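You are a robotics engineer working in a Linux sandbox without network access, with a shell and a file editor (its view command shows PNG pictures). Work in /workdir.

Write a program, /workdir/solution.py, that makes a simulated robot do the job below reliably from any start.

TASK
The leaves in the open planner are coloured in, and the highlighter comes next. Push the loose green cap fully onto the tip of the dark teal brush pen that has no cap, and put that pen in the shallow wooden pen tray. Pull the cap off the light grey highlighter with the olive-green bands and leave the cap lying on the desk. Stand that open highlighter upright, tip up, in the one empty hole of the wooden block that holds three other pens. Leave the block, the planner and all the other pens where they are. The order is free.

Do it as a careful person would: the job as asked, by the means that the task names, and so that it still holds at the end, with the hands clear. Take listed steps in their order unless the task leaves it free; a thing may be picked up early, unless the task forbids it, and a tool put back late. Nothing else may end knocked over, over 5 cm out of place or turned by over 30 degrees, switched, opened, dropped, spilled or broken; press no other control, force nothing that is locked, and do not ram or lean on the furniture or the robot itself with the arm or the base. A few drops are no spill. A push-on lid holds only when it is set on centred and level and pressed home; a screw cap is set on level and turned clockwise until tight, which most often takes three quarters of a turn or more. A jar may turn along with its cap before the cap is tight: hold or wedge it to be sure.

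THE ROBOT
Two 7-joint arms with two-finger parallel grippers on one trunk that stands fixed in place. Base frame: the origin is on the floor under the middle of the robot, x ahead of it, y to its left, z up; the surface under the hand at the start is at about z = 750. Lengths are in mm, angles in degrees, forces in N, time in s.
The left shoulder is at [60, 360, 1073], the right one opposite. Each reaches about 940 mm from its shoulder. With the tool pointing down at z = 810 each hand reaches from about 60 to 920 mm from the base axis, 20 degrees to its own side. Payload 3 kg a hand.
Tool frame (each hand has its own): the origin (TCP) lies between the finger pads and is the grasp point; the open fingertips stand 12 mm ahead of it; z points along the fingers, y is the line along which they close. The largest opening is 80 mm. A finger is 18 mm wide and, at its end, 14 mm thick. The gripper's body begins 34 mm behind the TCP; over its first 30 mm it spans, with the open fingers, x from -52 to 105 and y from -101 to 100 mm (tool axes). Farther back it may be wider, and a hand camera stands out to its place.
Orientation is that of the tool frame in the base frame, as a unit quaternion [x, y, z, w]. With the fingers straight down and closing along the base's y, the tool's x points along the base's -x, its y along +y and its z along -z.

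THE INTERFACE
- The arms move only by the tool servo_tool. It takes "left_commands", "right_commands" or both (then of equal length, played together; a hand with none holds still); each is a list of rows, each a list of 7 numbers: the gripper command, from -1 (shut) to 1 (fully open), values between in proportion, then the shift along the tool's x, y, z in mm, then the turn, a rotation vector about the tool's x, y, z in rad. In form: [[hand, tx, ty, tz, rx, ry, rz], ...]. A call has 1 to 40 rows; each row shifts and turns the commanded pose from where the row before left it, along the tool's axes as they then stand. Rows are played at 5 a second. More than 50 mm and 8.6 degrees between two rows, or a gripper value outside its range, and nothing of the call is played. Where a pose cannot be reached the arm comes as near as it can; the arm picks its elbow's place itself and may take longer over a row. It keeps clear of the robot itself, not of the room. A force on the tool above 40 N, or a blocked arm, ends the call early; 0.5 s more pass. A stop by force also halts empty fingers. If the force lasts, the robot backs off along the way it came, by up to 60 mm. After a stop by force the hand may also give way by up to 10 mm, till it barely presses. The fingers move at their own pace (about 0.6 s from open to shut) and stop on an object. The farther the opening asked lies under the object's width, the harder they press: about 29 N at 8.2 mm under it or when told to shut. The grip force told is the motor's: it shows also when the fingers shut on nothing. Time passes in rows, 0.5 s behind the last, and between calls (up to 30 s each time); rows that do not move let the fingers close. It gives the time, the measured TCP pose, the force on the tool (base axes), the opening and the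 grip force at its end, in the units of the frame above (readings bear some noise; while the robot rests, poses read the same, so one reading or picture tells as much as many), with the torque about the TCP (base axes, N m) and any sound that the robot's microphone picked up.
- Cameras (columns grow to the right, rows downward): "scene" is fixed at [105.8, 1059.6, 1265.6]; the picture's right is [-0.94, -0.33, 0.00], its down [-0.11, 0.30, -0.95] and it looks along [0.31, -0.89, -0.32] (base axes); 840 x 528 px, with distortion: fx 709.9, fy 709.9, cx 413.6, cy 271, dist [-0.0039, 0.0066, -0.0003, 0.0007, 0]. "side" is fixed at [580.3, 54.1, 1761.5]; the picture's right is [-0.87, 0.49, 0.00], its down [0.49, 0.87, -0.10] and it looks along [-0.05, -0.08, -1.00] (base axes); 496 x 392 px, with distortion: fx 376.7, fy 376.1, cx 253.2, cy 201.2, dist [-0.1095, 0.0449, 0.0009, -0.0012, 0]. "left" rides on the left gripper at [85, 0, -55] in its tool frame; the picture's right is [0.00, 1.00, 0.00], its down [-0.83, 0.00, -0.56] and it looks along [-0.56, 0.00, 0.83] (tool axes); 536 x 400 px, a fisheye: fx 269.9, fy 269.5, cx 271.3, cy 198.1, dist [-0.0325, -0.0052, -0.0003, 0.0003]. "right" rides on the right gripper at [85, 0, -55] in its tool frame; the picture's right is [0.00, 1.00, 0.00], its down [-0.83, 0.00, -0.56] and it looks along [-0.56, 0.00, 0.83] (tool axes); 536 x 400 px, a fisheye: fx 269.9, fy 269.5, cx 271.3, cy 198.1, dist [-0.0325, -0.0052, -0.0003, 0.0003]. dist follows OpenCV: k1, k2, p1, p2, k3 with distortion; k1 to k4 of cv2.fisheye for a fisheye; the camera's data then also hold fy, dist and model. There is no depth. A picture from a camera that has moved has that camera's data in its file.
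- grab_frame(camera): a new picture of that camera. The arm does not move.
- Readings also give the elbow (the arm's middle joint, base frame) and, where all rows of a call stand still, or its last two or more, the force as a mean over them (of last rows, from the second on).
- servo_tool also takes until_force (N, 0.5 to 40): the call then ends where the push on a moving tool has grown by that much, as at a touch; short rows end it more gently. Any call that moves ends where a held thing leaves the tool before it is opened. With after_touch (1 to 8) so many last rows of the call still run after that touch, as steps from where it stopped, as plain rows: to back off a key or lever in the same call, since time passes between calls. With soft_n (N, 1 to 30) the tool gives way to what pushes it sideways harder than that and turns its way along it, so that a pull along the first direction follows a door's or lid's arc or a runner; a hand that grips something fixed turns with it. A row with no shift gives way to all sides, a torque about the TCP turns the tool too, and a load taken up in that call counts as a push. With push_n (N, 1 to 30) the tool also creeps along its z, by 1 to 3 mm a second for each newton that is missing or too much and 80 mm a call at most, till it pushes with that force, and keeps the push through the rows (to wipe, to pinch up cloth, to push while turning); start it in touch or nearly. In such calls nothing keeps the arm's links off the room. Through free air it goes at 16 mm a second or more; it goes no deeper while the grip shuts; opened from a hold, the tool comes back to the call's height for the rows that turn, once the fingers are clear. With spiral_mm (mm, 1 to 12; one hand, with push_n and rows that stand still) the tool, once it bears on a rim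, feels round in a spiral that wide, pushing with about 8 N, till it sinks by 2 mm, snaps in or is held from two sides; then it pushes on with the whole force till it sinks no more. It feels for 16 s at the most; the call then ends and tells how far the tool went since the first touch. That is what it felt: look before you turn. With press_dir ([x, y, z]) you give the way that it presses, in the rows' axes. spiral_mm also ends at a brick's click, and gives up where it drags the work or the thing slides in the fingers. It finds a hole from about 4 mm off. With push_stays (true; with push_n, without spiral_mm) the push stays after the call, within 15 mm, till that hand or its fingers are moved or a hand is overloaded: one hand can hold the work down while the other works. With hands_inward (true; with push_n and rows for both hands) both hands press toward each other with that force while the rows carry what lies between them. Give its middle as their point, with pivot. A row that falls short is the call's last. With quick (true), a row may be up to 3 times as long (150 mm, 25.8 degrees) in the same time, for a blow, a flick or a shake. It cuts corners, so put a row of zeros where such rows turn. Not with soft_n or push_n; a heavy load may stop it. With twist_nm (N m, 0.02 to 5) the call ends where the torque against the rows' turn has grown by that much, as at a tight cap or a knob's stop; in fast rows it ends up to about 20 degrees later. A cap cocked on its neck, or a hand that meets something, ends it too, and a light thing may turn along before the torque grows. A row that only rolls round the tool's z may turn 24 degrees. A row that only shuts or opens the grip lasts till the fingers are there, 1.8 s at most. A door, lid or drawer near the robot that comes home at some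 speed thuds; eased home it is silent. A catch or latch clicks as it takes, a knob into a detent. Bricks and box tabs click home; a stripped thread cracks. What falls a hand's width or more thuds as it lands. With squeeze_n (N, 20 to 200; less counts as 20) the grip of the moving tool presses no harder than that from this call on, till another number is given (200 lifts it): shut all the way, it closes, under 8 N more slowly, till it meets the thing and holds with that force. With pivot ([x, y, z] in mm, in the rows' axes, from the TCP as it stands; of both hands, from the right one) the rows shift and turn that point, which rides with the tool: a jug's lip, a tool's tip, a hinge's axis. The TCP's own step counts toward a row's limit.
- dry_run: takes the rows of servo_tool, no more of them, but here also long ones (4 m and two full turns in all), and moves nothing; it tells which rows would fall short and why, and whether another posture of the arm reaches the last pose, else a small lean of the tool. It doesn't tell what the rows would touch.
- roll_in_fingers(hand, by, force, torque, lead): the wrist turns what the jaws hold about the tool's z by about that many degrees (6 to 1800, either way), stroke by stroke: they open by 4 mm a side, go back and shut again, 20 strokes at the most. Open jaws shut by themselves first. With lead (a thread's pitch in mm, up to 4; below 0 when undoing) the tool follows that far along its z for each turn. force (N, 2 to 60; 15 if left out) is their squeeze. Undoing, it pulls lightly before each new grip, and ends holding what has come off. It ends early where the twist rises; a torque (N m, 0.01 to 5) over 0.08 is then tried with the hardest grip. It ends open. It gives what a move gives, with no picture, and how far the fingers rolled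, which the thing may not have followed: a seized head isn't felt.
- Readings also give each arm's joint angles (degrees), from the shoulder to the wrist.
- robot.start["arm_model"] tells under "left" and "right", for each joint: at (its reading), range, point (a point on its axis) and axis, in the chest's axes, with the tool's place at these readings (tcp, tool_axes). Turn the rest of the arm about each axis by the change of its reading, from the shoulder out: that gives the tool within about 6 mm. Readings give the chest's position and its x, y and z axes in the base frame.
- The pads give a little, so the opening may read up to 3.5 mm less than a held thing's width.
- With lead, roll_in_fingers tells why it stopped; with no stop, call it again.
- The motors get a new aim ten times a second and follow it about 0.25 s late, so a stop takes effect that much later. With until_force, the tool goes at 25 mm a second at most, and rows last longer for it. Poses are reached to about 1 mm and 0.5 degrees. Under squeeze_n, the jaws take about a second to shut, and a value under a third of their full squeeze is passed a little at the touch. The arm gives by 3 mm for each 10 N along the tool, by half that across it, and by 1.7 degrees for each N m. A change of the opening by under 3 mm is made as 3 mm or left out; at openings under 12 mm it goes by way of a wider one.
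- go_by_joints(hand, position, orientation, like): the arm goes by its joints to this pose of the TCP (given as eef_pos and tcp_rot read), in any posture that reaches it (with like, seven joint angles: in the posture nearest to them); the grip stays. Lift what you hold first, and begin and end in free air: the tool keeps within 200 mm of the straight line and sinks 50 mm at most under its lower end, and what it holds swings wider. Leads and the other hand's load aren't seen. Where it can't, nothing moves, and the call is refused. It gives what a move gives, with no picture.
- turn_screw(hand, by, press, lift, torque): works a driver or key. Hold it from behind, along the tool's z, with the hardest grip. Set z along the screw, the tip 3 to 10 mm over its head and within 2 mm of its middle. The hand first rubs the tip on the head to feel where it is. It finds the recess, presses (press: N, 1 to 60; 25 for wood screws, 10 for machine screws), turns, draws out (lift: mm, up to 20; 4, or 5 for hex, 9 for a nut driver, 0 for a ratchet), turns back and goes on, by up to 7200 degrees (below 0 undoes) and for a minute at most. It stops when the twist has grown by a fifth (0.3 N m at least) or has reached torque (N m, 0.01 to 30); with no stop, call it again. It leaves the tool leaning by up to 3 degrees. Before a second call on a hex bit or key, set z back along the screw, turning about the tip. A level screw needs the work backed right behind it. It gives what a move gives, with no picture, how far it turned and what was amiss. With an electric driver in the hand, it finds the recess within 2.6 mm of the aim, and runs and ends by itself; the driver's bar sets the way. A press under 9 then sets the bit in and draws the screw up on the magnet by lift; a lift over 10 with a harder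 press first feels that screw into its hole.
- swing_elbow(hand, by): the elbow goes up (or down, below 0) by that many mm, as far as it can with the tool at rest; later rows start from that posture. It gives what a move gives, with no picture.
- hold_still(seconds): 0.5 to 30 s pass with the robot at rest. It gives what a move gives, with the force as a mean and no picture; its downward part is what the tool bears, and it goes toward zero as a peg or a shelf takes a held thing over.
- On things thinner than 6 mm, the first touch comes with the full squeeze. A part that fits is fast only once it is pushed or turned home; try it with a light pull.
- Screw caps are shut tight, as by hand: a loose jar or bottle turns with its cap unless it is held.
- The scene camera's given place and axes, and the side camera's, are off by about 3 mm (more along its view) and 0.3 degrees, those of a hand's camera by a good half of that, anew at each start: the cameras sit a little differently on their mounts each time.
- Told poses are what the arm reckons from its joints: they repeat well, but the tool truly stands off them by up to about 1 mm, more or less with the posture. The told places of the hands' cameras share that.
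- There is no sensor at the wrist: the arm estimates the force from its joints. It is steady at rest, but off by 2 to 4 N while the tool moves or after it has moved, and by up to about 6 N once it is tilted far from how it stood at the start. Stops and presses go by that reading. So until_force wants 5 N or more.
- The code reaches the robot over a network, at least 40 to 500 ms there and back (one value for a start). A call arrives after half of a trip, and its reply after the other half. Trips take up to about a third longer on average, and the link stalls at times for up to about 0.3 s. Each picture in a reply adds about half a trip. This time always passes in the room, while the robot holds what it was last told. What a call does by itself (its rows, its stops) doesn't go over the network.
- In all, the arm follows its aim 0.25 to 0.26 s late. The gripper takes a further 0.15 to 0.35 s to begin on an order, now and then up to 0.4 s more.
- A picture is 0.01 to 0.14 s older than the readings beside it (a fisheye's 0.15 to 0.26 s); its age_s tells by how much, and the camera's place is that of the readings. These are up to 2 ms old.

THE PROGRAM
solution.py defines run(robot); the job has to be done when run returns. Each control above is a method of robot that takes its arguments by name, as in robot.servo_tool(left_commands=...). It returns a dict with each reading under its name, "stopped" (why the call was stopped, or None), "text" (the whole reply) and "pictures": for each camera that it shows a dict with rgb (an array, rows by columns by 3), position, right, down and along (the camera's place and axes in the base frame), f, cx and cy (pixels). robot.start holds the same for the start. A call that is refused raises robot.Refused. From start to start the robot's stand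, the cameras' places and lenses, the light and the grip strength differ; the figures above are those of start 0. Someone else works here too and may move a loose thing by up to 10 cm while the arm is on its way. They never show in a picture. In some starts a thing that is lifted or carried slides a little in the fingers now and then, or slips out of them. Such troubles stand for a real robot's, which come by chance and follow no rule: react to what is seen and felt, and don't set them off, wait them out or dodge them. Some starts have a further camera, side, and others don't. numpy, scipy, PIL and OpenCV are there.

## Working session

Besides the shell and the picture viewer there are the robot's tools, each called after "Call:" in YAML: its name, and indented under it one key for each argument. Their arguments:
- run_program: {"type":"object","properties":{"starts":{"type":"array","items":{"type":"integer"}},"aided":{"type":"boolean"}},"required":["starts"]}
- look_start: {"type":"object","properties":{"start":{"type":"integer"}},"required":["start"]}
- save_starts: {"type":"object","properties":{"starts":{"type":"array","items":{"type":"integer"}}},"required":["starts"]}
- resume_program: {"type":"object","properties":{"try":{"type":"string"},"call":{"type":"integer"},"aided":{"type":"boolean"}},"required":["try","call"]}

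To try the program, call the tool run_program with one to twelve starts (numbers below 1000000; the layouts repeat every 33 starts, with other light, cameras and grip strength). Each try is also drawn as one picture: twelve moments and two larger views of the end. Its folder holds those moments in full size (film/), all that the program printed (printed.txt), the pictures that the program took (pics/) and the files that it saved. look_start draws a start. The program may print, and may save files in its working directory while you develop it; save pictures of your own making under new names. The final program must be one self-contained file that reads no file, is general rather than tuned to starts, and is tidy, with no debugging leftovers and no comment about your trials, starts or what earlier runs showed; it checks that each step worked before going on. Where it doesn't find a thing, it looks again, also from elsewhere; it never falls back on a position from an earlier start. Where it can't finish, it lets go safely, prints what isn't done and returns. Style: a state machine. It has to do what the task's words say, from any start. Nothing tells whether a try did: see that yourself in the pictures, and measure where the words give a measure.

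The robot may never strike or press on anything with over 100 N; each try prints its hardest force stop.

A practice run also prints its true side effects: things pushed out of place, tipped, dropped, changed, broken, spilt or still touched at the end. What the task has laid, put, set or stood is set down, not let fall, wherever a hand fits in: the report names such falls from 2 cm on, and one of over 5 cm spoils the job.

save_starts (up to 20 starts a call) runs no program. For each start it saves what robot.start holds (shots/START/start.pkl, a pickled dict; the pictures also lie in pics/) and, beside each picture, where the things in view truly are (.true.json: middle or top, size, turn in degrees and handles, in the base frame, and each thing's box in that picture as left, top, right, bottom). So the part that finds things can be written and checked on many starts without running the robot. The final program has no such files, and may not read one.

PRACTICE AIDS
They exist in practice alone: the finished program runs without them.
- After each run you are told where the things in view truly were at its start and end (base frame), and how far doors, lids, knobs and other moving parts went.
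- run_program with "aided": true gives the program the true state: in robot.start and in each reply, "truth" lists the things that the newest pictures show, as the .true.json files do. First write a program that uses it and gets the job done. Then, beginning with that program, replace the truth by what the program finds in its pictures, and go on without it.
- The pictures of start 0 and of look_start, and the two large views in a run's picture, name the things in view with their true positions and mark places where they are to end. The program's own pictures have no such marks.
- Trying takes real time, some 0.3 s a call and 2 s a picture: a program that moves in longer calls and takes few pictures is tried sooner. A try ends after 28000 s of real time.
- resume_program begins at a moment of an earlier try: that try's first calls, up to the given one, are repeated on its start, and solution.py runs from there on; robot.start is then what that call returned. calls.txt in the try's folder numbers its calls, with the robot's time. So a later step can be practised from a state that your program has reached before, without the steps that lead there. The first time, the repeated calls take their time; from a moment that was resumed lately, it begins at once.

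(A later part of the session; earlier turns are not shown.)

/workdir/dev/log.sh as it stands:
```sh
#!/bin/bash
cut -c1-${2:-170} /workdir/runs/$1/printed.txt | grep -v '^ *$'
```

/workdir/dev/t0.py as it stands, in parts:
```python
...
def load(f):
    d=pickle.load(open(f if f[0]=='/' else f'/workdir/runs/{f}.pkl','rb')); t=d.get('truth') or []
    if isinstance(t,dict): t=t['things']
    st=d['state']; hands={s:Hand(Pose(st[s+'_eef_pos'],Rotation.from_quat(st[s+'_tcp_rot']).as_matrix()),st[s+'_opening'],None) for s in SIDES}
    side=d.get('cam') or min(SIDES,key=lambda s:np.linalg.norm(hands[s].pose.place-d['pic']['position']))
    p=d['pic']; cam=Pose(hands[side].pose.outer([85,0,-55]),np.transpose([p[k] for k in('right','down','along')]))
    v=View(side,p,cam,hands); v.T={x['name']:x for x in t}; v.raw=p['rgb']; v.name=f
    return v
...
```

```bash
cd /workdir && cat dev/hook.py dev/upright2.py; dev/log.sh 040_start72 200 | head -230
```

```text
# ======================= development hook (not part of the final program)
import pickle as _pk, traceback as _tb, time as _tm
np.set_printoptions(precision=1, suppress=True, linewidth=200)
_N = [0]; _T = {}; _R = [None]; _CALLS = [0]
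def _t():
    return "%5.1f c%d" % (_R[0].reading.get("time_s", 0), _CALLS[0])
def _pp(p):
    return "%s az%.0f el%.0f" % (p.place, azimuth_of(p.axes[:, 0]), np.degrees(np.arcsin(np.clip(p.axes[2, 0], -1, 1))))
_call0 = Rig._call
def _call(self, control, **kw):
    _CALLS[0] += 1
    r = _call0(self, control, **kw)
    t = r.get("truth") or []
    _T["now"] = t["things"] if isinstance(t, dict) else t
    for l in r["text"].splitlines():
        if l.startswith("heard"): print("      ", l)
    if r.get("stopped") and "as much as was asked" not in r["stopped"]: print("      ", _t(), "STOP", r["stopped"][:230], [r[s + "_force"] for s in SIDES if s + "_commands" in kw])
    if "fall short" in r["text"]: print("       DRY", r["text"][:110])
    for l in r["text"].splitlines():
        if "out of reach" in l: print("       SHORT", l[:250])
    if r.get("pictures") and "camera" in kw:
        _N[0] += 1
        pic = r["pictures"][kw["camera"]]
        _pk.dump(dict(pic=pic, cam=kw["camera"], truth=_T["now"], loads={s: l and (l.shape.name, l.pose.place, l.pose.axes) for s, l in self.loads.items()},
                      state={k: v for k, v in self.reading.items() if k not in ("pictures", "truth")}), open("v%02d.pkl" % _N[0], "wb"))
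    return r
Rig._call = _call
_look0 = Rig.look
def _look(self, side):
    v = _look0(self, side); v.n = _N[0]; v.truth = {t["name"]: t for t in _T["now"]}
    return v
Rig.look = _look
_NAMES = {"brush pen": "sage brush pen", "capped brush pen": "sage brush pen", "green cap": "sage pen cap", "highlighter": "olive highlighter",
          "open highlighter": "olive highlighter", "highlighter's cap": "olive highlighter cap"}
_sight0, _scan0, _fuse0, _quiet = sight, scan, fuse, [0]
def _show(s, tag):
    placed = carrier(s.view, s.guess) * s.pose
    t = s.view.truth.get(_NAMES.get(s.guess.shape.name))
    print("    %s v%02d%s %-17s %.2f/%.1f %s o%.1f%s" % (tag, s.view.n, s.view.side[0], s.guess.shape.name + ("*" if s.guess.hand else ""), s.score, s.share, _pp(s.pose), s.outline,
          " err%s" % (placed.place - t["centre"]) if t else ""))
def sight(view, guess, search=True):
    _quiet[0] += 1; s = _sight0(view, guess, search); _quiet[0] -= 1
    if not _quiet[0]: _show(s, "see ")
    return s
def scan(view, shape, pitch=0.0, crowded=False, count=3):
    _quiet[0] += 1; found = _scan0(view, shape, pitch, crowded, count); _quiet[0] -= 1
    for s in found[:2]:
        if s.score * s.share > shape.enough - 0.1: _show(s, "scaC" if crowded else "scan")
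    return found
def fuse(sightings, cameras_err=True):
    out = _fuse0(sightings, cameras_err)
    if not _quiet[0]:
        for shape, pose in out.items():
            s = [s for s in sightings if s.guess.shape is shape][-1]; t = s.view.truth.get(_NAMES.get(shape.name))
            print("    fuse", shape.name, _pp(pose), " err%s" % ((carrier(s.view, s.guess) * pose).place - t["centre"]) if t else "")
    return out
_touch0, _jaws0, _move0 = Rig.touch, Rig.jaws, Rig.move
def _touch(self, side, goal, force=5.0, stride=1.0):
    r = _touch0(self, side, goal, force, stride); print("   ", _t(), "touch", side, r, "at", self.pose(side).place, "off", self.pose(side).place - goal.place); return r
def _jaws(self, side, opening, squeeze=FIRM):
    _jaws0(self, side, opening, squeeze); print("   ", _t(), "jaws", side, round(opening), self.opening(side), self.reading[side + "_finger_force"])
def _move(self, paths, stride=35.0):
    _move0(self, paths, stride)
    for side, path in paths.items():
        e = self.pose(side).place - path[-1].place; a = np.degrees(Rotation.from_matrix(self.pose(side).axes.T @ path[-1].axes).magnitude())
        if np.linalg.norm(e) > 2.5 or a > 1.2: print("   ", _t(), "MOVE ERR", side, path[-1].place, e, round(a, 1), self.reading[side + "_joint angles"])
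Rig.touch, Rig.jaws, Rig.move = _touch, _jaws, _move
def _wrap(name):
    f = getattr(Job, name)
    def g(self, *a):
        print(_t(), name.upper(), *[getattr(x, "name", x) for x in a]); return f(self, *a)
    setattr(Job, name, g)
for _n in "recover survey fetch put_down mate press stow uncap lay_cap stand look_in_hole withdraw".split(): _wrap(_n)
_other0 = Job.is_other
def _other(self, s):
    _quiet[0] += 1; r = _other0(self, s); _quiet[0] -= 1
    if r: print("    (look-alike)", s.pose.place)
    return r
Job.is_other = _other
_spot0 = Job.spot
def _spot(self, length=0.0, sides=(), reach=EASY_SPAN):
    p = _spot0(self, length, sides, reach); print("    spot", length, _pp(p)); return p
Job.spot = _spot
_plan0 = Job.plan_grasp
def _plan(self, side, sighting):
    _quiet[0] += 1
    try: w = _plan0(self, side, sighting)
    finally: _quiet[0] -= 1
    print("    GRASP", [round(float(x), 1) for x in w]); return w
Job.plan_grasp = _plan
def can_turn(side, tool): return twist(side, tool) < FULL_TWIST
def run(robot):
    job = Job(robot); _R[0] = job.rig
    try: job.run()
    except Exception: print(_tb.format_exc())
    print(" " * 2600)
    print("END", _t(), dict(job.troubles), sorted(job.done))
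_lane0 = free_lane
def free_lane(view, tray):
    l = _lane0(view, tray); print("    lane", _pp(tray * l)); return l
_untw0 = Rig.untwist
def _untw(self, side):
    j = self.reading[side + "_joint angles"]; _untw0(self, side)
    if j != self.reading[side + "_joint angles"]: print("   ", _t(), "UNTWIST", side, j, self.reading[side + "_joint angles"])
Rig.untwist = _untw


# ======================= development: leave each thing standing on end once, to practise taking it
_rng = [None]; _todo = [PEN_CAP] * 3 + [MARKER_CAP] * 3; PATIENCE = 9
def _stand_up(self, shape):
    rig, rng, side = self.rig, _rng[0], HOLDS[shape].side
    _todo.remove(shape)
    place = self.spot().place + (rng.uniform(-8, 20), rng.uniform(-30, 110), 0)
    lift = 33 if shape is PEN_CAP else 43
    rig.travel({side: rig.tool_for(side, Pose(place + (lift - shape.rear) * UP, attitude(INWARD[side], 90)))})
    if shape not in CAPS:
        self.inspect(side)
        rig.move({side: [rig.tool_for(side, Pose(place + (lift - shape.rear) * UP, attitude(INWARD[side], 90)))]})
        rig.touch(side, rig.pose(side).shifted(-20 * UP)); rig.shift(side, 1 * UP)
    print("DROPPED", shape.name, "from", rig.load_pose(side).place.round(), "troubles before", sum(self.troubles.values()))
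    self.troubles.clear(); self.misses.clear(); self.bad_grasps.clear()
    rig.dropped[shape] = rig.load_pose(side); rig.release(side); rig.move({side: [backed(rig.pose(side), 50)]})
    raise Trouble("let go on purpose")
def _hooked(name, shapes):
    f = getattr(Job, name)
    def g(self):
        for shape in shapes:
            if shape in _todo: _stand_up(self, shape)
        return f(self)
    setattr(Job, name, g)
for _s in STEPS:
    if _s.state != "press": _hooked(_s.state, _s.loads[::-1])
_init0 = Job.__init__
def _init(self, robot):
    _init0(self, robot)
    _rng[0] = np.random.default_rng(int(np.asarray(robot.start["pictures"]["left"]["rgb"]).sum()))
Job.__init__ = _init
  0.0 c0 SURVEY brush pen
    scan v02r brush pen         0.76/1.0 [ 476.8 -145.1  746.4] az-179 el-1 o0.9 err[-341.2  -41.1  -20.6]
    scan v04r brush pen         0.90/1.0 [ 818.4 -100.5  761.5] az93 el0 o0.9 err[ 0.4  3.5 -5.5]
    scan v04r brush pen         0.74/1.0 [ 820.4 -112.2  759.4] az-88 el2 o0.9 err[ 2.4 -8.2 -7.6]
    scan v03l green cap         0.97/1.0 [723.1  44.5 761.2] az62 el1 o1.0 err[ 3.1 -4.5 -5.8]
    scan v04r green cap         0.84/1.0 [720.2  51.  760.7] az61 el-2 o1.0 err[ 0.2  2.  -6.3]
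    scan v01l highlighter       0.92/1.0 [469.6  97.2 753.8] az-179 el-1 o0.9 err[ 1.6 -2.8 -2.2]
    scan v01l highlighter       0.62/1.0 [426.1  96.7 754.8] az2 el-1 o0.7 err[-41.9  -3.3  -1.2]
    scan v02r highlighter       0.79/1.0 [466.   95.5 760.6] az177 el-4 o0.8 err[-2.  -4.5  4.6]
    scan v01l pen tray          0.78/1.0 [ 503.9 -152.6  747.5] az0 el0 o0.6
    scan v01l pen tray          0.64/1.0 [ 503.8 -136.5  748. ] az0 el-0 o0.5
    scan v02r pen tray          0.84/1.0 [ 498.7 -149.8  745.8] az-180 el-0 o0.7
    scan v02r pen tray          0.84/1.0 [ 498.7 -149.8  745.8] az0 el0 o0.7
    scan v01l wooden block      0.86/1.0 [570.9 215.6 749.5] az89 el-0 o1.0
    scan v01l wooden block      0.75/1.0 [570.7 215.6 749.8] az-88 el-0 o0.8
    scan v02r wooden block      0.73/1.0 [556.8 137.4 749.6] az76 el-0 o0.8
    scan v03l wooden block      0.97/0.8 [571.2 214.5 750. ] az90 el-0 o0.9
  7.6 c6 FETCH brush pen right
    scan v05r brush pen         0.92/1.0 [ 818.6 -102.3  754.1] az98 el2 o0.9 err[  0.6   1.7 -12.9]
    scan v05r brush pen         0.76/1.0 [ 820.2 -113.4  752.8] az-82 el-0 o0.9 err[  2.2  -9.4 -14.2]
    see  v05r brush pen         0.92/1.0 [ 818.6 -102.3  754.2] az98 el2 o0.9 err[  0.6   1.7 -12.8]
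       DRY right hand would fall short: row 3, 4 (row 3: the arm is stretched; short by 12.0 mm and 0.0 degrees; no clear
    GRASP [32.0, 0.0, 0.0, -3.0, 0.0, 10.1, 0.8, 0.0]
    see  v06r brush pen         0.86/1.0 [ 819.6 -106.9  758.1] az98 el6 o0.9 err[ 1.6 -2.9 -8.9]
    see  v07r brush pen         0.80/1.0 [ 819.1 -104.4  761.8] az99 el8 o0.9 err[ 1.1 -0.4 -5.2]
     54.1 c17 touch right True at [814.9 -75.  778.7] off [ 0.1 -2.3 14.6]
     56.1 c18 jaws right 0 9.3 28.1
    see  v08r brush pen*        0.95/0.5 [-30.6   0.3  12.1] az0 el-1 o0.9 err[ 0.4 -0.2 -4.5]
    fuse brush pen [-30.7   0.1  10.6] az0 el-2  err[ 0.1 -0.5 -3.1]
 58.6 c20 FETCH green cap left
    scan v09l green cap         0.97/1.0 [716.8  46.3 763.5] az61 el-1 o1.0 err[-3.2 -2.7 -3.5]
    see  v09l green cap         0.97/1.0 [716.9  46.3 763.9] az61 el-0 o1.0 err[-3.1 -2.7 -3.1]
    GRASP [5.0, 0.0, 0.0, 0.0, 0.0, 12.8, 0.0, 0.0]
    see  v10l green cap         0.97/1.0 [716.8  46.4 765.4] az61 el2 o1.0 err[-3.2 -2.6 -1.6]
    see  v11l green cap         0.98/1.0 [716.7  47.2 766.9] az61 el2 o1.0 err[-3.3 -1.8 -0.1]
     86.8 c30 touch left True at [719.7  50.5 774.1] off [ 0.5 -1.2 11.4]
     89.4 c31 jaws left 0 12.3 18.2
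    see  v12l green cap*        0.92/0.2 [-3.7 -1.6  6.5] az0 el-0 o0.8 err[-2.3 -1.5 -0.1]
    fuse green cap [-4.4 -0.3  6.7] az0 el-0  err[-1.4 -2.7 -0.3]
    spot 0.0 [ 640. -250.  750.] az180 el0
DROPPED green cap from [ 644. -157.  807.] troubles before 0
    112.1 c37 jaws left 24 23.7 0.0
Trouble while trying to set the green cap on the brush pen: let go on purpose
113.9 c38 RECOVER
118.0 c39 FETCH green cap left
    see  v13l green cap         0.36/1.0 [ 652.6 -172.3  769.6] az146 el4 o0.7 err[ 9.6 -8.3 -4.4]
Trouble while trying to set the green cap on the brush pen: the green cap is not where it was
125.4 c41 RECOVER
131.0 c42 SURVEY green cap
    scan v17r green cap         0.89/1.0 [ 640.5 -165.6  773.9] az-123 el86 o1.0
    scan v17r green cap         0.89/1.0 [ 640.4 -165.7  774.1] az-123 el86 o1.0
    scan v19r green cap         0.74/1.0 [ 642.9 -164.9  772.3] az-78 el89 o0.9 err[-0.1 -0.9 -1.7]
    scan v19r green cap         0.74/1.0 [ 643.  -165.2  772.8] az-79 el89 o0.9 err[-0.  -1.2 -1.2]
    scan v20l green cap         0.93/1.0 [ 647.  -165.2  773.8] az100 el87 o0.9 err[ 4.  -1.2 -0.2]
    scan v20l green cap         0.93/1.0 [ 647.  -165.6  773.5] az100 el87 o0.9 err[ 4.  -1.6 -0.5]
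    see  v14l green cap         0.00/0.0 [ 641.1 -164.5  773.9] az-122 el87 o0.0
    see  v15r green cap         0.00/0.0 [ 640.5 -165.6  773.9] az-123 el86 o0.0
    see  v16l green cap         0.85/0.7 [ 647. -163.  775.] az104 el88 o1.0
    see  v17r green cap         0.89/1.0 [ 641.  -164.7  772.3] az-122 el86 o1.0
    see  v18l green cap         0.00/0.0 [ 640.5 -165.6  773.9] az-123 el86 o0.0 err[-2.5 -1.6 -0.1]
    see  v19r green cap         0.74/1.0 [ 642.8 -163.8  770.3] az-78 el89 o0.9 err[-0.2  0.2 -3.7]
    see  v20l green cap         0.93/1.0 [ 646.9 -164.6  774.4] az101 el87 o0.9 err[ 3.9 -0.6  0.4]
    see  v21r green cap         0.65/0.8 [ 642.  -163.6  771.7] az-120 el89 o0.7 err[-1.   0.4 -2.3]
    see  v14l green cap         0.00/0.0 [ 641.6 -164.9  774.2] az-122 el87 o0.0
    see  v15r green cap         0.00/0.0 [ 638.2 -165.   771.7] az-134 el86 o0.0
    see  v16l green cap         0.84/0.7 [ 647.2 -163.6  774.7] az93 el89 o1.0
    see  v17r green cap         0.89/1.0 [ 640.9 -165.   772.8] az-123 el86 o1.0
    see  v18l green cap         0.00/0.0 [ 640.4 -165.7  774.1] az-123 el86 o0.0 err[-2.6 -1.7  0.1]
    see  v19r green cap         0.74/1.0 [ 642.8 -163.9  770.5] az-79 el89 o0.9 err[-0.2  0.1 -3.5]
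    see  v20l green cap         0.93/1.0 [ 646.9 -164.8  774.2] az101 el88 o0.9 err[ 3.9 -0.8  0.2]
    see  v21r green cap         0.66/0.7 [ 642.  -163.5  771.8] az-122 el89 o0.7 err[-1.   0.5 -2.2]
    see  v14l green cap         0.00/0.0 [ 643.9 -166.3  776.4] az-116 el87 o0.0
    see  v15r green cap         0.00/0.0 [ 637.6 -167.4  776.3] az-129 el86 o0.0
    see  v16l green cap         0.84/0.7 [ 647.9 -167.4  772.6] az-160 el89 o1.0
    see  v17r green cap         0.89/1.0 [ 639.5 -167.1  776.5] az-123 el86 o1.0
    see  v18l green cap         0.00/0.0 [ 639.  -167.9  777.8] az-123 el86 o0.0 err[-4.  -3.9  3.8]
    see  v19r green cap         0.73/1.0 [ 643.2 -166.7  775.3] az-86 el88 o0.9 err[ 0.2 -2.7  1.3]
    see  v20l green cap         0.93/1.0 [ 647.3 -167.   772.3] az104 el89 o0.9 err[ 4.3 -3.  -1.7]
    see  v21r green cap         0.67/1.0 [ 648.5 -168.9  775.3] az154 el80 o0.7 err[ 5.5 -4.9  1.3]
    see  v14l green cap         0.00/0.0 [ 647.  -165.2  773.8] az100 el87 o0.0
    see  v15r green cap         -6832.65/0.0 [ 643.  -165.8  769.8] az122 el87 o0.0
    see  v16l green cap         0.86/0.7 [ 647.8 -166.1  772.4] az98 el84 o1.0
    see  v17r green cap         0.90/1.0 [ 642.3 -162.9  769.2] az-124 el87 o1.0
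    see  v18l green cap         0.00/0.0 [ 647.  -165.2  773.8] az100 el87 o0.0 err[ 4.  -1.2 -0.2]
    see  v19r green cap         0.74/1.0 [ 642.9 -164.1  770.9] az-60 el89 o0.9 err[-0.1 -0.1 -3.1]
    see  v20l green cap         0.93/1.0 [ 647.1 -166.   773.1] az100 el87 o0.9 err[ 4.1 -2.  -0.9]
    see  v21r green cap         0.57/0.9 [ 643.2 -164.5  770.3] az110 el86 o0.7 err[ 0.2 -0.5 -3.7]
    see  v14l green cap         0.00/0.0 [ 647.  -165.6  773.5] az100 el87 o0.0
    see  v15r green cap         -7075.06/0.0 [ 643.3 -165.6  769.5] az122 el87 o0.0
    see  v16l green cap         0.86/0.7 [ 648.  -167.1  771.8] az101 el84 o1.0
    see  v17r green cap         0.90/1.0 [ 642.5 -162.6  768.8] az-122 el88 o1.0
    see  v18l green cap         0.00/0.0 [ 647.  -165.6  773.5] az100 el87 o0.0 err[ 4.  -1.6 -0.5]
    see  v19r green cap         0.74/1.0 [ 642.8 -163.3  769.5] az-52 el89 o0.9 err[-0.2  0.7 -4.5]
    see  v20l green cap         0.93/1.0 [ 647.2 -166.6  772.6] az101 el87 o1.0 err[ 4.2 -2.6 -1.4]
    see  v21r green cap         0.58/0.9 [ 643.4 -164.6  769.8] az111 el86 o0.7 err[ 0.4 -0.6 -4.2]
    see  v14l green cap         0.00/0.0 [ 645.9 -159.5  779. ] az101 el86 o0.0
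    see  v15r green cap         0.00/0.0 [ 640.4 -159.3  774.8] az118 el85 o0.0
    see  v16l green cap         0.85/0.7 [ 646.2 -159.4  776.6] az102 el84 o1.0
    see  v17r green cap         0.90/1.0 [ 641.7 -163.7  770.6] az-122 el87 o1.0
    see  v18l green cap         0.00/0.0 [ 645.9 -159.5  779. ] az101 el86 o0.0 err[2.9 4.5 5. ]
    see  v19r green cap         0.74/1.0 [ 642.8 -163.7  770.3] az-56 el89 o0.9 err[-0.2  0.3 -3.7]
    see  v20l green cap         0.92/1.0 [ 646.  -160.3  778.2] az100 el85 o0.9 err[3.  3.7 4.2]
    see  v21r green cap         0.56/0.9 [ 642.2 -163.4  776. ] az118 el86 o0.6 err[-0.8  0.6  2. ]
150.6 c54 FETCH green cap left
    see  v22l green cap         0.94/1.0 [ 646.6 -164.   770.8] az-152 el89 o1.0 err[ 3.6 -0.  -3.2]
    GRASP [15.8, 150.0, -15.0, 0.0, 0.0, 12.4, 0.0, 0.0]
    see  v23l green cap         0.96/1.0 [ 649.1 -162.5  770.1] az34 el87 o1.0 err[ 6.1  1.5 -3.9]
    see  v24l green cap         0.92/1.0 [ 648.3 -162.7  771.9] az31 el85 o1.0 err[ 5.3  1.3 -2.1]
    196.8 c64 touch left False at [ 652.  -160.5  785.8] off [0.3 0.1 0.1]
    199.4 c65 jaws left 0 10.8 17.0
201.7 c66 PUT_DOWN left
    spot 0.0 [ 640. -121.  750.] az180 el0
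    spot 47.6 [ 643. -142.  750.] az100 el0
    221.4 c73 touch left True at [ 640.6 -131.2  772.4] off [-0.4 -0.4 23.1]
    225.3 c75 jaws left 24 24.0 0.0
    scan v26l green cap         0.93/1.0 [ 638.5 -147.8  755.7] az97 el-2 o0.9 err[-1.5  1.2 -0.3]
    see  v26l green cap         0.92/1.0 [ 638.8 -148.1  758.1] az97 el-3 o0.9 err[-1.2  0.9  2.1]
230.9 c78 FETCH green cap left
    scan v27l green cap         0.95/1.0 [ 637.9 -151.   755.6] az97 el2 o0.9 err[-2.1 -2.  -0.4]
    see  v27l green cap         0.95/1.0 [ 638.2 -151.6  754. ] az97 el-0 o0.9 err[-1.8 -2.6 -2. ]
    GRASP [5.0, 0.0, 0.0, 0.0, 0.0, 12.8, 0.0, 0.0]
    see  v28l green cap         0.92/1.0 [ 637.9 -152.   753.9] az97 el2 o0.8 err[-2.1 -3.  -2.1]
    see  v29l green cap         0.85/1.0 [ 638.  -152.   754.1] az97 el1 o0.8 err[-2.  -3.  -1.9]
    257.4 c87 touch left True at [ 637.4 -146.1  761.3] off [ 0.3 -0.8  9.1]
    259.9 c88 jaws left 0 11.4 18.6
    see  v30l green cap*        0.96/0.1 [-7.5 -1.   5. ] az-1 el1 o0.9 err[-1.3 -4.7 -1.5]
    fuse green cap [-7.  -0.3  5.8] az-0 el1  err[-0.7 -4.1 -2.4]
    spot 0.0 [ 640. -250.  750.] az180 el0
DROPPED green cap from [ 657. -263.  807.] troubles before 3
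    281.2 c94 jaws left 24 24.3 0.0
Trouble while trying to set the green cap on the brush pen: let go on purpose
283.1 c95 RECOVER
    288.0 c96 MOVE ERR left [ 690.  100. 1010.] [ 2.4 -0.8 -0.5] 0.4 [-18.9, 37.9, 29.7, 101.4, 80.9, 73.7, 45.3]
288.0 c96 PUT_DOWN right
    spot 0.0 [ 640. -250.  750.] az180 el0
    see  v32r brush pen*        0.97/0.4 [-30.2   0.3  15.4] az-0 el-6 o0.9 err[-0.6 -0.3 -3.2]
    fuse brush pen [-30.2   0.1  12.7] az-0 el-6  err[ 0.  -0.4 -0.5]
    spot 178.2 [ 601. -313.  750.] az180 el0
    304.2 c103 touch right True at [ 569.9 -313.6  764.8] off [ 0.2 -0.5  8.2]
    308.1 c105 jaws right 22 21.9 0.1
    scan v33r brush pen         0.83/1.0 [ 600.8 -313.4  750.9] az180 el1 o0.9 err[-0.2 -0.4 -4.1]
    scan v33r brush pen         0.73/1.0 [ 611.7 -313.4  753. ] az-0 el-1 o0.9 err[10.7 -0.4 -2. ]
    see  v33r brush pen         0.83/1.0 [ 600.5 -313.4  749.9] az180 el0 o0.9 err[-0.5 -0.4 -5.1]
313.1 c108 FETCH green cap right
    scan v34r green cap         0.87/1.0 [ 636.7 -219.7  748.5] az-170 el-0 o0.9 err[-0.3  0.3 -7.5]
    see  v34r green cap         0.03/1.0 [ 656.4 -264.9  759.9] az159 el-0 o0.1 err[ 19.4 -44.9   3.9]
    GRASP [5.0, 0.0, 0.0, 0.0, 0.0, 12.8, 0.0, 0.0]
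    see  v35r green cap         0.87/1.0 [ 636.9 -220.2  750.5] az-170 el-1 o0.9 err[-0.1 -0.2 -5.5]
    see  v36r green cap         0.77/1.0 [ 639.4 -219.8  750.5] az-170 el4 o0.8 err[ 2.4  0.2 -5.5]
    337.4 c117 touch right True at [ 630.3 -221.6  763.3] off [ 0.9 -0.1 10.8]
    339.9 c118 jaws right 0 12.0 16.5
    see  v37r green cap*        0.88/0.1 [-7.   0.4  9.9] az-0 el-2 o0.9 err[-0.9  0.4 -4. ]
    fuse green cap [-5.2  0.1  7.5] az-0 el-3  err[-2.4 -0.2 -1.4]
342.1 c120 PUT_DOWN right
    spot 0.0 [ 640. -145.  750.] az180 el0
    see  v39r green cap*        0.88/0.1 [-5.   0.5  7.8] az-0 el-4 o0.9 err[-2.8 -0.1 -1.3]
    fuse green cap [-5.2  0.2  7.7] az-0 el-4  err[-2.6 -0.4 -1.3]
    spot 47.6 [ 643. -142.  750.] az100 el0
    365.4 c129 touch right True at [ 643.9 -148.   762.9] off [-0.3 -0.1  6.9]
    369.7 c131 jaws right 25 24.9 0.0
    scan v40r green cap         0.90/1.0 [ 643.7 -139.8  753.2] az-80 el2 o1.0 err[-0.3 -1.8 -2.8]
    see  v40r green cap         0.91/1.0 [ 643.7 -139.3  750.9] az-80 el2 o1.0 err[-0.3 -1.3 -5.1]
376.8 c135 FETCH brush pen right
    scan v41r brush pen         0.83/1.0 [ 601.1 -313.7  750.4] az180 el1 o0.9 err[ 0.1 -0.7 -4.6]
    see  v41r brush pen         0.83/1.0 [ 600.4 -313.7  748.3] az180 el-1 o0.9 err[-0.6 -0.7 -6.7]
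    GRASP [32.0, 0.0, 0.0, 0.0, 0.0, 10.1, 0.0, 0.0]
    see  v42r brush pen         0.91/1.0 [ 603.8 -313.6  745.9] az180 el-2 o0.9 err[ 2.8 -0.6 -9.1]
    see  v43r brush pen         0.90/1.0 [ 604.5 -313.6  746.2] az180 el-2 o0.9 err[ 3.5 -0.6 -8.8]
    402.6 c144 touch right True at [ 569.9 -313.3  762.7] off [ 0.3  0.1 12. ]
    404.8 c145 jaws right 0 9.3 28.1
    see  v44r brush pen*        0.96/0.5 [-30.6   0.2  11.4] az-0 el-2 o0.9 err[-0.2  0.1 -3.1]
    fuse brush pen [-30.9   0.1   9.4] az-0 el-2  err[ 0.  -0.1 -1.1]
407.1 c147 FETCH green cap left
    scan v45l green cap         0.95/1.0 [ 642.7 -136.7  753.8] az-80 el3 o1.0 err[-1.3  1.3 -2.2]
    see  v45l green cap         0.96/1.0 [ 642.4 -136.2  751.2] az-80 el4 o1.0 err[-1.6  1.8 -4.8]
    GRASP [5.0, 180.0, 0.0, 0.0, 0.0, 12.8, 4.0, 0.0]
    see  v46l green cap         0.88/1.0 [ 642.4 -143.5  752.4] az-80 el-0 o0.8 err[-1.6 -5.5 -3.6]
    see  v47l green cap         0.83/1.0 [ 641.9 -143.3  752.3] az-80 el-0 o0.7 err[-2.1 -5.3 -3.7]
    449.4 c158 touch left True at [ 643.1 -145.6  761.1] off [0.8 0.2 9. ]
    452.1 c159 jaws left 0 12.0 18.8
    see  v48l green cap*        0.96/0.4 [ 3.2 -1.4  5. ] az180 el1 o0.9 err[-1.2 -5.2 -1.3]
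    fuse green cap [ 3.2 -0.3  6. ] az-180 el1  err[-0.2 -5.  -2.3]
454.4 c161 PUT_DOWN left
    spot 0.0 [679. -97. 750.] az180 el0
    see  v50l green cap*        0.97/0.4 [ 2.7 -1.5  5.5] az-180 el1 o0.9 err[ 3.6 -2.2 -2.8]
    fuse green cap [ 2.6 -0.6  5.8] az-180 el1  err[ 3.6 -1.3 -3.2]
    spot 47.6 [ 643. -142.  750.] az100 el0
    474.7 c168 touch left True at [ 644.  -144.2  761.3] off [-0.   0.4  6.7]
    478.5 c170 jaws left 25 24.9 0.1
    scan v51l green cap         0.93/1.0 [ 646.6 -137.7  755.5] az-79 el-1 o0.9 err[-2.4 -2.7 -0.5]
    see  v51l green cap         0.93/1.0 [ 647.1 -138.6  752.7] az-79 el0 o0.9 err[-1.9 -3.6 -3.3]
483.5 c173 FETCH green cap left
    scan v52l green cap         0.95/1.0 [ 648.1 -133.6  754.4] az-79 el3 o1.0 err[-0.9  1.4 -1.6]
    see  v52l green cap         0.95/1.0 [ 647.9 -133.3  752.6] az-79 el2 o1.0 err[-1.1  1.7 -3.4]
    GRASP [5.0, 180.0, 0.0, 0.0, 0.0, 12.8, 4.0, 0.0]
    see  v53l green cap         0.88/1.0 [ 647.5 -140.3  752.1] az-79 el1 o0.8 err[-1.5 -5.3 -3.9]
    see  v54l green cap         0.82/1.0 [ 647.1 -140.   752.8] az-80 el-1 o0.7 err[-1.9 -5.  -3.2]
    513.3 c182 touch left True at [ 648.  -142.6  761.4] off [0.5 0.1 9.4]
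    516.0 c183 jaws left 0 12.0 18.1
    see  v55l green cap*        0.98/0.4 [ 3.4 -1.6  6.3] az180 el2 o1.0 err[-1.1 -3.7 -1.1]
    fuse green cap [ 3.7 -0.3  6.4] az180 el1  err[ 0.1 -3.2 -1.3]
518.3 c185 PUT_DOWN left
    spot 0.0 [682. -91. 750.] az180 el0
    see  v57l green cap*        0.99/0.4 [ 3.3 -1.6  6.5] az180 el1 o1.0 err[ 3.1 -2.6 -1.5]
    fuse green cap [ 3.4 -0.6  6.4] az180 el1  err[ 3.  -1.6 -1.4]
    spot 47.6 [ 643. -142.  750.] az100 el0
    538.2 c192 touch left True at [ 644.  -145.9  762. ] off [-0.2 -0.6  6.8]
    542.2 c194 jaws left 25 24.9 0.1
    scan v58l green cap         0.93/1.0 [ 636.1 -142.7  756.6] az-81 el-1 o0.9 err[-1.9 -2.7  0.6]
    see  v58l green cap         0.93/1.0 [ 636.5 -143.6  753.7] az-81 el1 o0.9 err[-1.5 -3.6 -2.3]
547.1 c197 FETCH green cap left
    scan v59l green cap         0.95/1.0 [ 637.  -138.7  754.2] az-81 el3 o1.0 err[-1.   1.3 -1.8]
    see  v59l green cap         0.95/1.0 [ 636.9 -138.5  753.2] az-81 el2 o1.0 err[-1.1  1.5 -2.8]
    GRASP [5.0, 180.0, 0.0, 0.0, 0.0, 12.8, 4.0, 0.0]
    see  v60l green cap         0.86/1.0 [ 636.6 -145.2  752.2] az-81 el0 o0.8 err[-1.4 -5.2 -3.8]
    see  v61l green cap         0.83/1.0 [ 636.2 -145.1  752.8] az-81 el-0 o0.7 err[-1.8 -5.1 -3.2]
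    576.9 c206 touch left True at [ 636.9 -147.8  761.2] off [0.3 0.  9.1]
    579.3 c207 jaws left 0 12.3 16.5
    see  v62l green cap*        0.97/0.4 [ 4.1 -1.6  6.4] az-180 el2 o0.9 err[-1.6 -3.7 -0.7]
    fuse green cap [ 4.2 -0.3  6.5] az-180 el2  err[-0.4 -3.4 -0.8]
581.6 c209 PUT_DOWN left
    spot 0.0 [ 676. -100.  750.] az180 el0
    see  v64l green cap*        0.99/0.4 [ 3.9 -1.6  6.6] az-180 el2 o1.0 err[ 3.9 -2.3 -1.2]
    fuse green cap [ 4.1 -0.6  6.5] az-180 el2  err[ 3.7 -1.4 -1. ]
    spot 47.6 [ 643. -142.  750.] az100 el0
       heard: thud
       589.5 c215 STOP stopped in row 8 (left hand): the held thing left the tool; the commanded pose is now the measured one [[2.5, 1.4, -0.2]]
Trouble while trying to set the green cap on the brush pen: the left hand has lost its load
594.9 c215 RECOVER
    597.0 c216 jaws left 13 12.9 0.1
```

```bash
cd /workdir && dev/log.sh 040_start72 170 | sed -n 230,1000p | grep -v "^    see  v.* 0\.[0-9][0-9]/0.0" | grep -E "FETCH|GRASP|touch|jaws|Trouble|PUT_DOWN|DROPPED|STOP|heard|scan|scaC|SURVEY" | head -150
```

```text
    597.0 c216 jaws left 13 12.9 0.1
601.5 c217 FETCH green cap left
    scan v65l green cap         0.72/1.0 [625.9   6.3 755.5] az-146 el1 o0.9 err[-1.1 -0.7 -0.5]
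Trouble while trying to set the green cap on the brush pen: the green cap is not where it was
624.5 c222 SURVEY green cap
Trouble while trying to set the green cap on the brush pen: the green cap is nowhere to be seen
644.2 c234 PUT_DOWN right
    672.3 c241 touch right True at [ 660.5 -282.6  763.3] off [-0.2 -0.5  8.7]
    676.3 c243 jaws right 22 22.2 0.0
    scan v76r brush pen         0.83/1.0 [ 654.6 -250.9  750.7] az-80 el1 o1.0 err[-0.4  0.1 -4.3]
681.3 c246 FETCH highlighter left
    scan v77l highlighter       0.91/1.0 [469.   98.2 754.6] az-179 el1 o0.8 err[ 1.  -1.8 -1.4]
    scan v77l highlighter       0.64/1.0 [425.   97.6 757.8] az1 el-4 o0.6 err[-43.   -2.4   1.8]
    GRASP [18.0, 0.0, 0.0, 0.0, 0.0, 10.9, 0.0, 0.0]
    712.3 c256 touch left True at [451.4  98.6 761.8] off [0.4 0.3 9. ]
    714.5 c257 jaws left 0 9.9 28.4
    739.9 c267 jaws right 0 12.3 27.7
       heard: pop
DROPPED highlighter's cap from [ 714. -148.  811.] troubles before 10
    763.8 c275 jaws right 25 25.2 0.1
Trouble while trying to lay the highlighter's cap on the desk: let go on purpose
769.2 c277 FETCH brush pen right
    scan v85r brush pen         0.84/1.0 [ 654.2 -250.5  750.9] az-80 el2 o0.9 err[-0.8  0.5 -4.1]
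    GRASP [32.0, 0.0, 0.0, 0.0, 0.0, 10.1, 0.0, 0.0]
    797.9 c286 touch right True at [ 660.  -283.   762.6] off [-0.4  0.2 11. ]
    800.3 c287 jaws right 0 9.3 27.9
802.5 c289 SURVEY green cap
    scan v89l green cap         0.72/1.0 [627.4   6.8 757.9] az-149 el-1 o0.9
    scan v91l green cap         0.79/1.0 [629.2   5.  756.7] az-147 el-4 o0.9
    scan v92r green cap         0.71/1.0 [626.3   3.9 755.1] az-147 el0 o0.9
Trouble while trying to set the green cap on the brush pen: the green cap is nowhere to be seen
825.9 c297 SURVEY green cap
    scan v99l green cap         0.85/1.0 [628.8   3.5 752.6] az-148 el-2 o0.9
    scan v100r green cap         0.79/1.0 [624.9   5.4 754.7] az-147 el3 o0.9
844.6 c309 PUT_DOWN left
    883.6 c318 touch left True at [ 647.  -116.8  764.4] off [ 0.4  0.3 12.1]
    887.4 c320 jaws left 23 22.8 0.0
    scan v103l open highlighter  0.89/1.0 [ 648.4 -135.2  756.3] az100 el1 o0.9 err[-1.6 -2.2  1.3]
892.5 c323 FETCH green cap left
    scan v104l green cap         0.87/1.0 [626.    7.8 754.9] az-148 el-0 o0.9 err[-1.   0.8 -1.1]
    GRASP [5.0, 0.0, 0.0, 0.0, 0.0, 12.8, 0.0, 0.0]
    927.7 c333 touch left True at [624.2   3.1 761.5] off [-0.  -0.7  9.4]
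    930.4 c334 jaws left 0 12.0 17.8
DROPPED green cap from [ 655. -158.  808.] troubles before 3
    946.6 c339 jaws left 25 24.9 0.0
Trouble while trying to set the green cap on the brush pen: let go on purpose
952.7 c341 FETCH green cap left
    scan v108l green cap         0.92/1.0 [ 664.4 -132.2  756.7] az86 el1 o0.9 err[-3.6 -1.2  0.7]
    GRASP [5.0, 0.0, 0.0, 0.0, 0.0, 12.8, 0.0, 0.0]
    981.9 c351 touch left True at [ 665.8 -128.3  772.4] off [ 0.  -0.9 20.1]
    985.8 c353 jaws left 17 17.1 0.1
    988.4 c354 touch left True at [ 666.2 -128.3  772.1] off [ 0.4 -0.9 19.8]
Trouble while trying to set the green cap on the brush pen: the fingers did not get round the green cap alone
994.9 c355 FETCH green cap left
    scan v111l green cap         0.91/1.0 [ 665.4 -132.3  758.3] az86 el2 o0.9 err[-2.6 -1.3  2.3]
    GRASP [-2.0, 0.0, 0.0, 0.0, 0.0, 13.0, 1.0, 0.0]
    1016.8 c364 touch left True at [ 665.8 -136.   772.3] off [ 0.3 -2.  20.4]
    1020.6 c366 jaws left 17 17.7 0.1
    1023.3 c367 touch left True at [ 665.7 -135.2  772.3] off [ 0.2 -1.2 20.4]
Trouble while trying to set the green cap on the brush pen: the fingers did not get round the green cap alone
1029.7 c368 FETCH green cap left
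    scan v114l green cap         0.91/1.0 [ 665.4 -132.7  757.8] az87 el1 o0.9 err[-2.6 -1.7  1.8]
    GRASP [0.0, 90.0, 0.0, 0.0, 0.0, 47.6, 7.0, 0.0]
    1055.2 c377 touch left True at [ 667.2 -130.   771.8] off [ 1.1  0.  19.8]
    1059.2 c379 jaws left 52 51.9 0.0
    1061.9 c380 touch left True at [ 667.  -130.3  771.9] off [ 0.9 -0.3 19.9]
Trouble while trying to set the green cap on the brush pen: the fingers did not get round the green cap alone
1070.8 c381 FETCH green cap left
    scan v117l green cap         0.91/1.0 [ 665.4 -132.1  758. ] az87 el2 o0.9 err[-2.6 -1.1  2. ]
    GRASP [12.0, 0.0, 0.0, 0.0, 0.0, 12.6, 1.0, 0.0]
    1093.2 c390 touch left True at [ 667.1 -121.1  772.1] off [ 0.7 -0.5 19.5]
    1097.3 c392 jaws left 17 17.4 0.0
    1099.9 c393 touch left True at [ 667.1 -121.1  772.1] off [ 0.7 -0.5 19.5]
Trouble while trying to set the green cap on the brush pen: the fingers did not get round the green cap alone
1106.3 c394 FETCH green cap left
    scan v120l green cap         0.92/1.0 [ 665.6 -132.2  758.6] az87 el1 o0.8 err[-2.4 -1.2  2.6]
    GRASP [0.0, 270.0, 0.0, 0.0, 0.0, 47.6, 7.0, 0.0]
    1131.3 c403 touch left True at [ 669.3 -133.5  771.5] off [ 0.6 -0.4 19.5]
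    1135.3 c405 jaws left 52 51.6 0.2
    1137.6 c406 touch left True at [ 668.5 -133.   771.7] off [-0.2  0.1 19.7]
Trouble while trying to set the green cap on the brush pen: the fingers did not get round the green cap alone
1141.7 c407 FETCH green cap left
    scan v123l green cap         0.93/1.0 [ 665.4 -132.4  757.4] az87 el1 o0.9 err[-2.6 -1.4  1.4]
    GRASP [5.0, 0.0, 0.0, 0.0, 0.0, 12.8, 0.0, 0.0]
    1164.4 c416 touch left True at [ 666.4 -128.3  772.2] off [ 0.4 -0.8 19.9]
    1168.9 c418 jaws left 17 17.7 0.0
    1171.5 c419 touch left True at [ 666.5 -128.3  772.2] off [ 0.5 -0.8 19.9]
Trouble while trying to set the green cap on the brush pen: the fingers did not get round the green cap alone
1177.9 c420 FETCH green cap left
    scan v126l green cap         0.91/1.0 [ 665.4 -132.2  757.6] az87 el1 o0.8 err[-2.6 -1.2  1.6]
    GRASP [-7.2, 0.0, 0.0, 0.0, 0.0, 13.1, 5.1, 0.0]
    1201.0 c429 touch left True at [ 666.  -140.9  772.3] off [ 0.6 -1.5 20.7]
    1205.0 c431 jaws left 17 17.7 0.0
    1207.6 c432 touch left True at [ 665.9 -140.7  772.1] off [ 0.5 -1.3 20.5]
Trouble while trying to set the green cap on the brush pen: the fingers did not get round the green cap alone
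1214.2 c433 FETCH green cap left
    scan v129l green cap         0.92/1.0 [ 665.4 -132.7  758.2] az87 el1 o0.8 err[-2.6 -1.7  2.2]
    GRASP [0.0, 90.0, 0.0, 0.0, 0.0, 47.6, 7.0, 0.0]
    1239.6 c442 touch left True at [ 667.5 -130.4  771.4] off [ 1.1 -0.3 19.4]
    1243.4 c444 jaws left 52 51.9 0.1
    1245.9 c445 touch left True at [ 667.2 -129.9  771.3] off [ 0.8  0.2 19.3]
Trouble while trying to set the green cap on the brush pen: the fingers did not get round the green cap alone
1254.7 c446 PUT_DOWN right
    1273.1 c453 touch right True at [ 699.3 -337.7  763.3] off [-0.1 -0.8  9.4]
    1277.0 c455 jaws right 22 22.2 0.1
    scan v134r brush pen         0.83/1.0 [ 682.6 -309.   751.8] az-60 el2 o0.9 err[-0.4 -0.  -3.2]
    scan v134r brush pen         0.71/1.0 [ 680.  -304.7  756.6] az120 el4 o0.9 err[-3.   4.3  1.6]
1282.2 c458 FETCH highlighter's cap right
    scan v135r highlighter's cap 0.92/1.0 [ 718.9 -134.7  754.9] az1 el-1 o0.9 err[-0.1  0.3 -0.1]
    scan v135r highlighter's cap 0.86/1.0 [ 718.9 -134.4  756.4] az-178 el-0 o0.9 err[-0.1  0.6  1.4]
    GRASP [0.0, 0.0, 0.0, 0.0, 0.0, 11.3, 0.0, 0.0]
    1321.0 c469 touch right True at [ 720.1 -136.   763. ] off [-2.   0.2 11. ]
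    1323.5 c470 jaws right 0 10.5 16.3
DROPPED highlighter's cap from [ 706. -199.  811.] troubles before 10
    1345.5 c476 jaws right 24 23.7 0.0
Trouble while trying to lay the highlighter's cap on the desk: let go on purpose
1350.7 c478 FETCH brush pen right
    scan v139r brush pen         0.84/1.0 [ 682.4 -308.1  750.8] az-60 el2 o0.9 err[-0.6  0.9 -4.2]
    GRASP [32.0, 0.0, 0.0, 0.0, 0.0, 10.1, 0.0, 0.0]
    1381.2 c488 touch right True at [ 698.5 -337.3  762.7] off [-0.1 -0.6 11.8]
    1383.5 c489 jaws right 0 9.3 27.7
1385.8 c491 FETCH green cap left
    scan v143l green cap         0.90/1.0 [ 665.6 -132.1  758.1] az87 el1 o0.9 err[-2.4 -1.1  2.1]
    GRASP [5.0, 0.0, 0.0, 0.0, 0.0, 12.8, 0.0, 0.0]
    1416.5 c501 touch left True at [ 666.6 -128.2  771.9] off [ 0.5 -1.  19.6]
    1420.3 c503 jaws left 17 17.1 0.1
    1422.4 c504 touch left True at [ 666.1 -128.1  772. ] off [ 0.  -0.9 19.7]
Trouble while trying to set the green cap on the brush pen: the fingers did not get round the green cap alone
1429.0 c505 FETCH green cap left
    scan v146l green cap         0.91/1.0 [ 665.7 -132.1  757.8] az87 el1 o0.9 err[-2.3 -1.1  1.8]
    GRASP [-2.0, 0.0, 0.0, 0.0, 0.0, 13.0, 1.0, 0.0]
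    1451.3 c514 touch left True at [ 665.7 -135.7  772.2] off [ 0.1 -1.1 20.3]
    1455.2 c516 jaws left 17 17.1 0.1
    1457.8 c517 touch left True at [ 665.7 -135.9  772.4] off [ 0.1 -1.3 20.5]
Trouble while trying to set the green cap on the brush pen: the fingers did not get round the green cap alone
1464.2 c518 FETCH green cap left
    scan v149l green cap         0.92/1.0 [ 665.7 -132.8  757.4] az87 el2 o0.9 err[-2.3 -1.8  1.4]
    GRASP [0.0, 270.0, 0.0, 0.0, 0.0, 47.6, 7.0, 0.0]
    1489.5 c527 touch left True at [ 669.4 -133.5  772. ] off [ 0.9 -0.5 20. ]
    1493.3 c529 jaws left 52 51.9 0.0
    1496.2 c530 touch left True at [ 669.5 -133.7  771.1] off [ 1.  -0.7 19.1]
Trouble while trying to set the green cap on the brush pen: the fingers did not get round the green cap alone
1500.2 c531 FETCH green cap left
    scan v152l green cap         0.93/1.0 [ 666.4 -133.1  756.3] az88 el2 o0.9 err[-2.6 -2.1  0.3]
    GRASP [12.0, 0.0, 0.0, 0.0, 0.0, 12.6, 1.0, 0.0]
    1522.8 c540 touch left True at [ 666.8 -120.8  772.5] off [ 0.3 -0.5 19.8]
    1526.8 c542 jaws left 17 17.4 0.1
    1529.1 c543 touch left True at [ 666.6 -120.8  772.2] off [ 0.1 -0.5 19.5]
Trouble while trying to set the green cap on the brush pen: the fingers did not get round the green cap alone
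1535.5 c544 FETCH green cap left
```

```bash
cd /workdir && cat dev/t0.py | head -60; python3 - <<'E'
exec(open('dev/t0.py').read())
import pickle
for n in (108,109,110):
    d=pickle.load(open('runs/040_start72/v%02d.pkl'%n,'rb'))
    print(n,[(t['name'],t['centre'],t.get('size'),t.get('turn')) for t in d['truth'] if 'pen' in t['name'] and 'sage' in t['name'] or 'olive' in t['name']])
ims=[np.asarray(pickle.load(open('runs/040_start72/v%02d.pkl'%n,'rb'))['pic']['rgb']) for n in (108,109,110,104)]
from PIL import Image
Image.fromarray(np.vstack([np.hstack(ims[:2]),np.hstack(ims[2:])]).astype(np.uint8)).save('view/a.png')
E
```

```text
import sys,pickle,glob,time,json,os
src=''.join(open(f'/workdir/src/{p}.py').read() for p in('p0_head','p1_vision','p2_rig','p3_job') if os.path.exists(f'/workdir/src/{p}.py'))
exec(compile(src,'src','exec'))
np.set_printoptions(precision=2,suppress=True,linewidth=170)
def load(f):
    d=pickle.load(open(f if f[0]=='/' else f'/workdir/runs/{f}.pkl','rb')); t=d.get('truth') or []
    if isinstance(t,dict): t=t['things']
    st=d['state']; hands={s:Hand(Pose(st[s+'_eef_pos'],Rotation.from_quat(st[s+'_tcp_rot']).as_matrix()),st[s+'_opening'],None) for s in SIDES}
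    side=d.get('cam') or min(SIDES,key=lambda s:np.linalg.norm(hands[s].pose.place-d['pic']['position']))
    p=d['pic']; cam=Pose(hands[side].pose.outer([85,0,-55]),np.transpose([p[k] for k in('right','down','along')]))
    v=View(side,p,cam,hands); v.T={x['name']:x for x in t}; v.raw=p['rgb']; v.name=f
    return v
def shot(k,side):
    d=pickle.load(open(f'/workdir/shots/{k}/start.pkl','rb')); t=json.load(open(f'/workdir/shots/{k}/pics/000_{side}.true.json'))
    pickle.dump(dict(state=d,pic=d['pictures'][side],cam=side,truth=t),open('/tmp/x%d.pkl'%os.getpid(),'wb')); v=load('/tmp/x%d.pkl'%os.getpid()); v.name=f'{k}/{side}'; return v
def draw(v,sights,sc=3,pad=14,box=None,text=''):
    P=np.vstack([s.edges.pixels for s in sights if len(s.edges.pixels)] or [np.array([[200,200.],[300,300]])])
    x0,y0=np.maximum(P.min(0)-pad,0).astype(int); x1,y1=(P.max(0)+pad).astype(int)
    if box: x0,y0,x1,y1=box
    im=cv2.resize(np.ascontiguousarray(v.raw[y0:y1,x0:x1,::-1]),None,fx=sc,fy=sc,interpolation=cv2.INTER_CUBIC)
    im=(255*(im/255.)**0.75).astype(np.uint8)
    for s in sights:
        Q=v.project((carrier(v,s.guess)*s.pose).outer(s.edges.points))
        for q,p in zip(Q,s.edges.pixels):
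            cv2.circle(im,tuple(int(k) for k in (p-[x0,y0]+.5)*sc),1,(0,255,255),-1)
            cv2.circle(im,tuple(int(k) for k in (q-[x0,y0]+.5)*sc),1,(0,0,255),-1)
    cv2.putText(im,text,(2,12),0,0.4,(255,0,255),1)
    return im
def tile(ims,name,W=1700):
    rows=[[]];w=0
    for i in ims:
        if w+i.shape[1]>W and rows[-1]: rows.append([]);w=0
        rows[-1].append(i);w+=i.shape[1]+2
    R=[]
    for r in rows:
        H=max(i.shape[0] for i in r); x=np.hstack([np.pad(i,((0,H-i.shape[0]+2),(0,2),(0,0))) for i in r]); R.append(x)
    W=max(r.shape[1] for r in R); cv2.imwrite(f'/workdir/view/{name}.png',np.vstack([np.pad(r,((0,0),(0,W-r.shape[1]),(0,0))) for r in R]))
LIE=(5,5,5,0,4,5); HELD=(5,0.8,3,0,5,0.5)
def cases(k):
    r=f'011_start{k}/'
    out=[]
    def lying(f,shape,name,az,sl=0):
        v=load(r+f)
        if name in v.T: out.append((v,Guess(shape,Pose(v.T[name]['centre'],attitude(az,sl)),LIE)))
    def held(f,*items):
        v=load(r+f)
        for shape,hand,x,z in items: out.append((v,Guess(shape,Pose((x,0,z)),HELD,hand)))
    for f in('pen_far','pen_near','ovR'): lying(f,PEN,'sage brush pen',106,8)
    for f in('cap_far','cap_near'): lying(f,PEN_CAP,'sage pen cap',61)
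    for f in('hl_far','hl_near'): lying(f,CAPPED_MARKER,'olive highlighter',180)
    lying('lay1',MARKER_CAP,'olive highlighter cap',180)
    lying('tray3',CAPPED_PEN,'sage brush pen',180)
    P=(PEN,'right',-35,6);C=(PEN_CAP,'left',-5,8);M=(CAPPED_MARKER,'left',-18,6);O=(MARKER,'left',-18,6)
    held('pen_held',P);held('cap_held',C);held('hl_held',M)
    for f in('j0L','j0R','j1R','j2R','j2L'): held(f,P,C)
    held('j5R',(CAPPED_PEN,'right',-35,6));held('tray2',(CAPPED_PEN,'right',-35,6))
    held('u0L',M);held('u0R',M);held('b0L',O);held('b2L',O);held('b2R',O);held('lay0',(MARKER_CAP,'right',0,4))
    return out
SHAPES={s.name:s for s in(PEN,PEN_CAP,MARKER,MARKER_CAP,CAPPED_PEN,CAPPED_MARKER)}
def V(run,n):
108 [('sage brush pen', [672.0, -503.0, 925.0], [10.0, 10.0, 179.0], None), ('olive highlighter', [650.0, -133.0, 755.0], [11.0, 11.0, 124.0], None), ('sage pen cap', [668.0, -131.0, 756.0], [14.0, 12.0, 48.0], None), ('olive highlighter cap', [719.0, -135.0, 755.0], [14.0, 11.0, 36.0], None)]
109 [('sage brush pen', [672.0, -503.0, 925.0], [10.0, 10.0, 179.0], None), ('olive highlighter', [650.0, -133.0, 755.0], [11.0, 11.0, 124.0], None), ('sage pen cap', [668.0, -131.0, 756.0], [14.0, 12.0, 48.0], None), ('olive highlighter cap', [719.0, -135.0, 755.0], [14.0, 11.0, 36.0], None)]
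110 [('sage brush pen', [672.0, -503.0, 925.0], [10.0, 10.0, 179.0], None), ('olive highlighter', [650.0, -133.0, 755.0], [11.0, 11.0, 124.0], None), ('sage pen cap', [668.0, -131.0, 756.0], [14.0, 12.0, 48.0], None), ('olive highlighter cap', [719.0, -135.0, 755.0], [14.0, 11.0, 36.0], None)]
```

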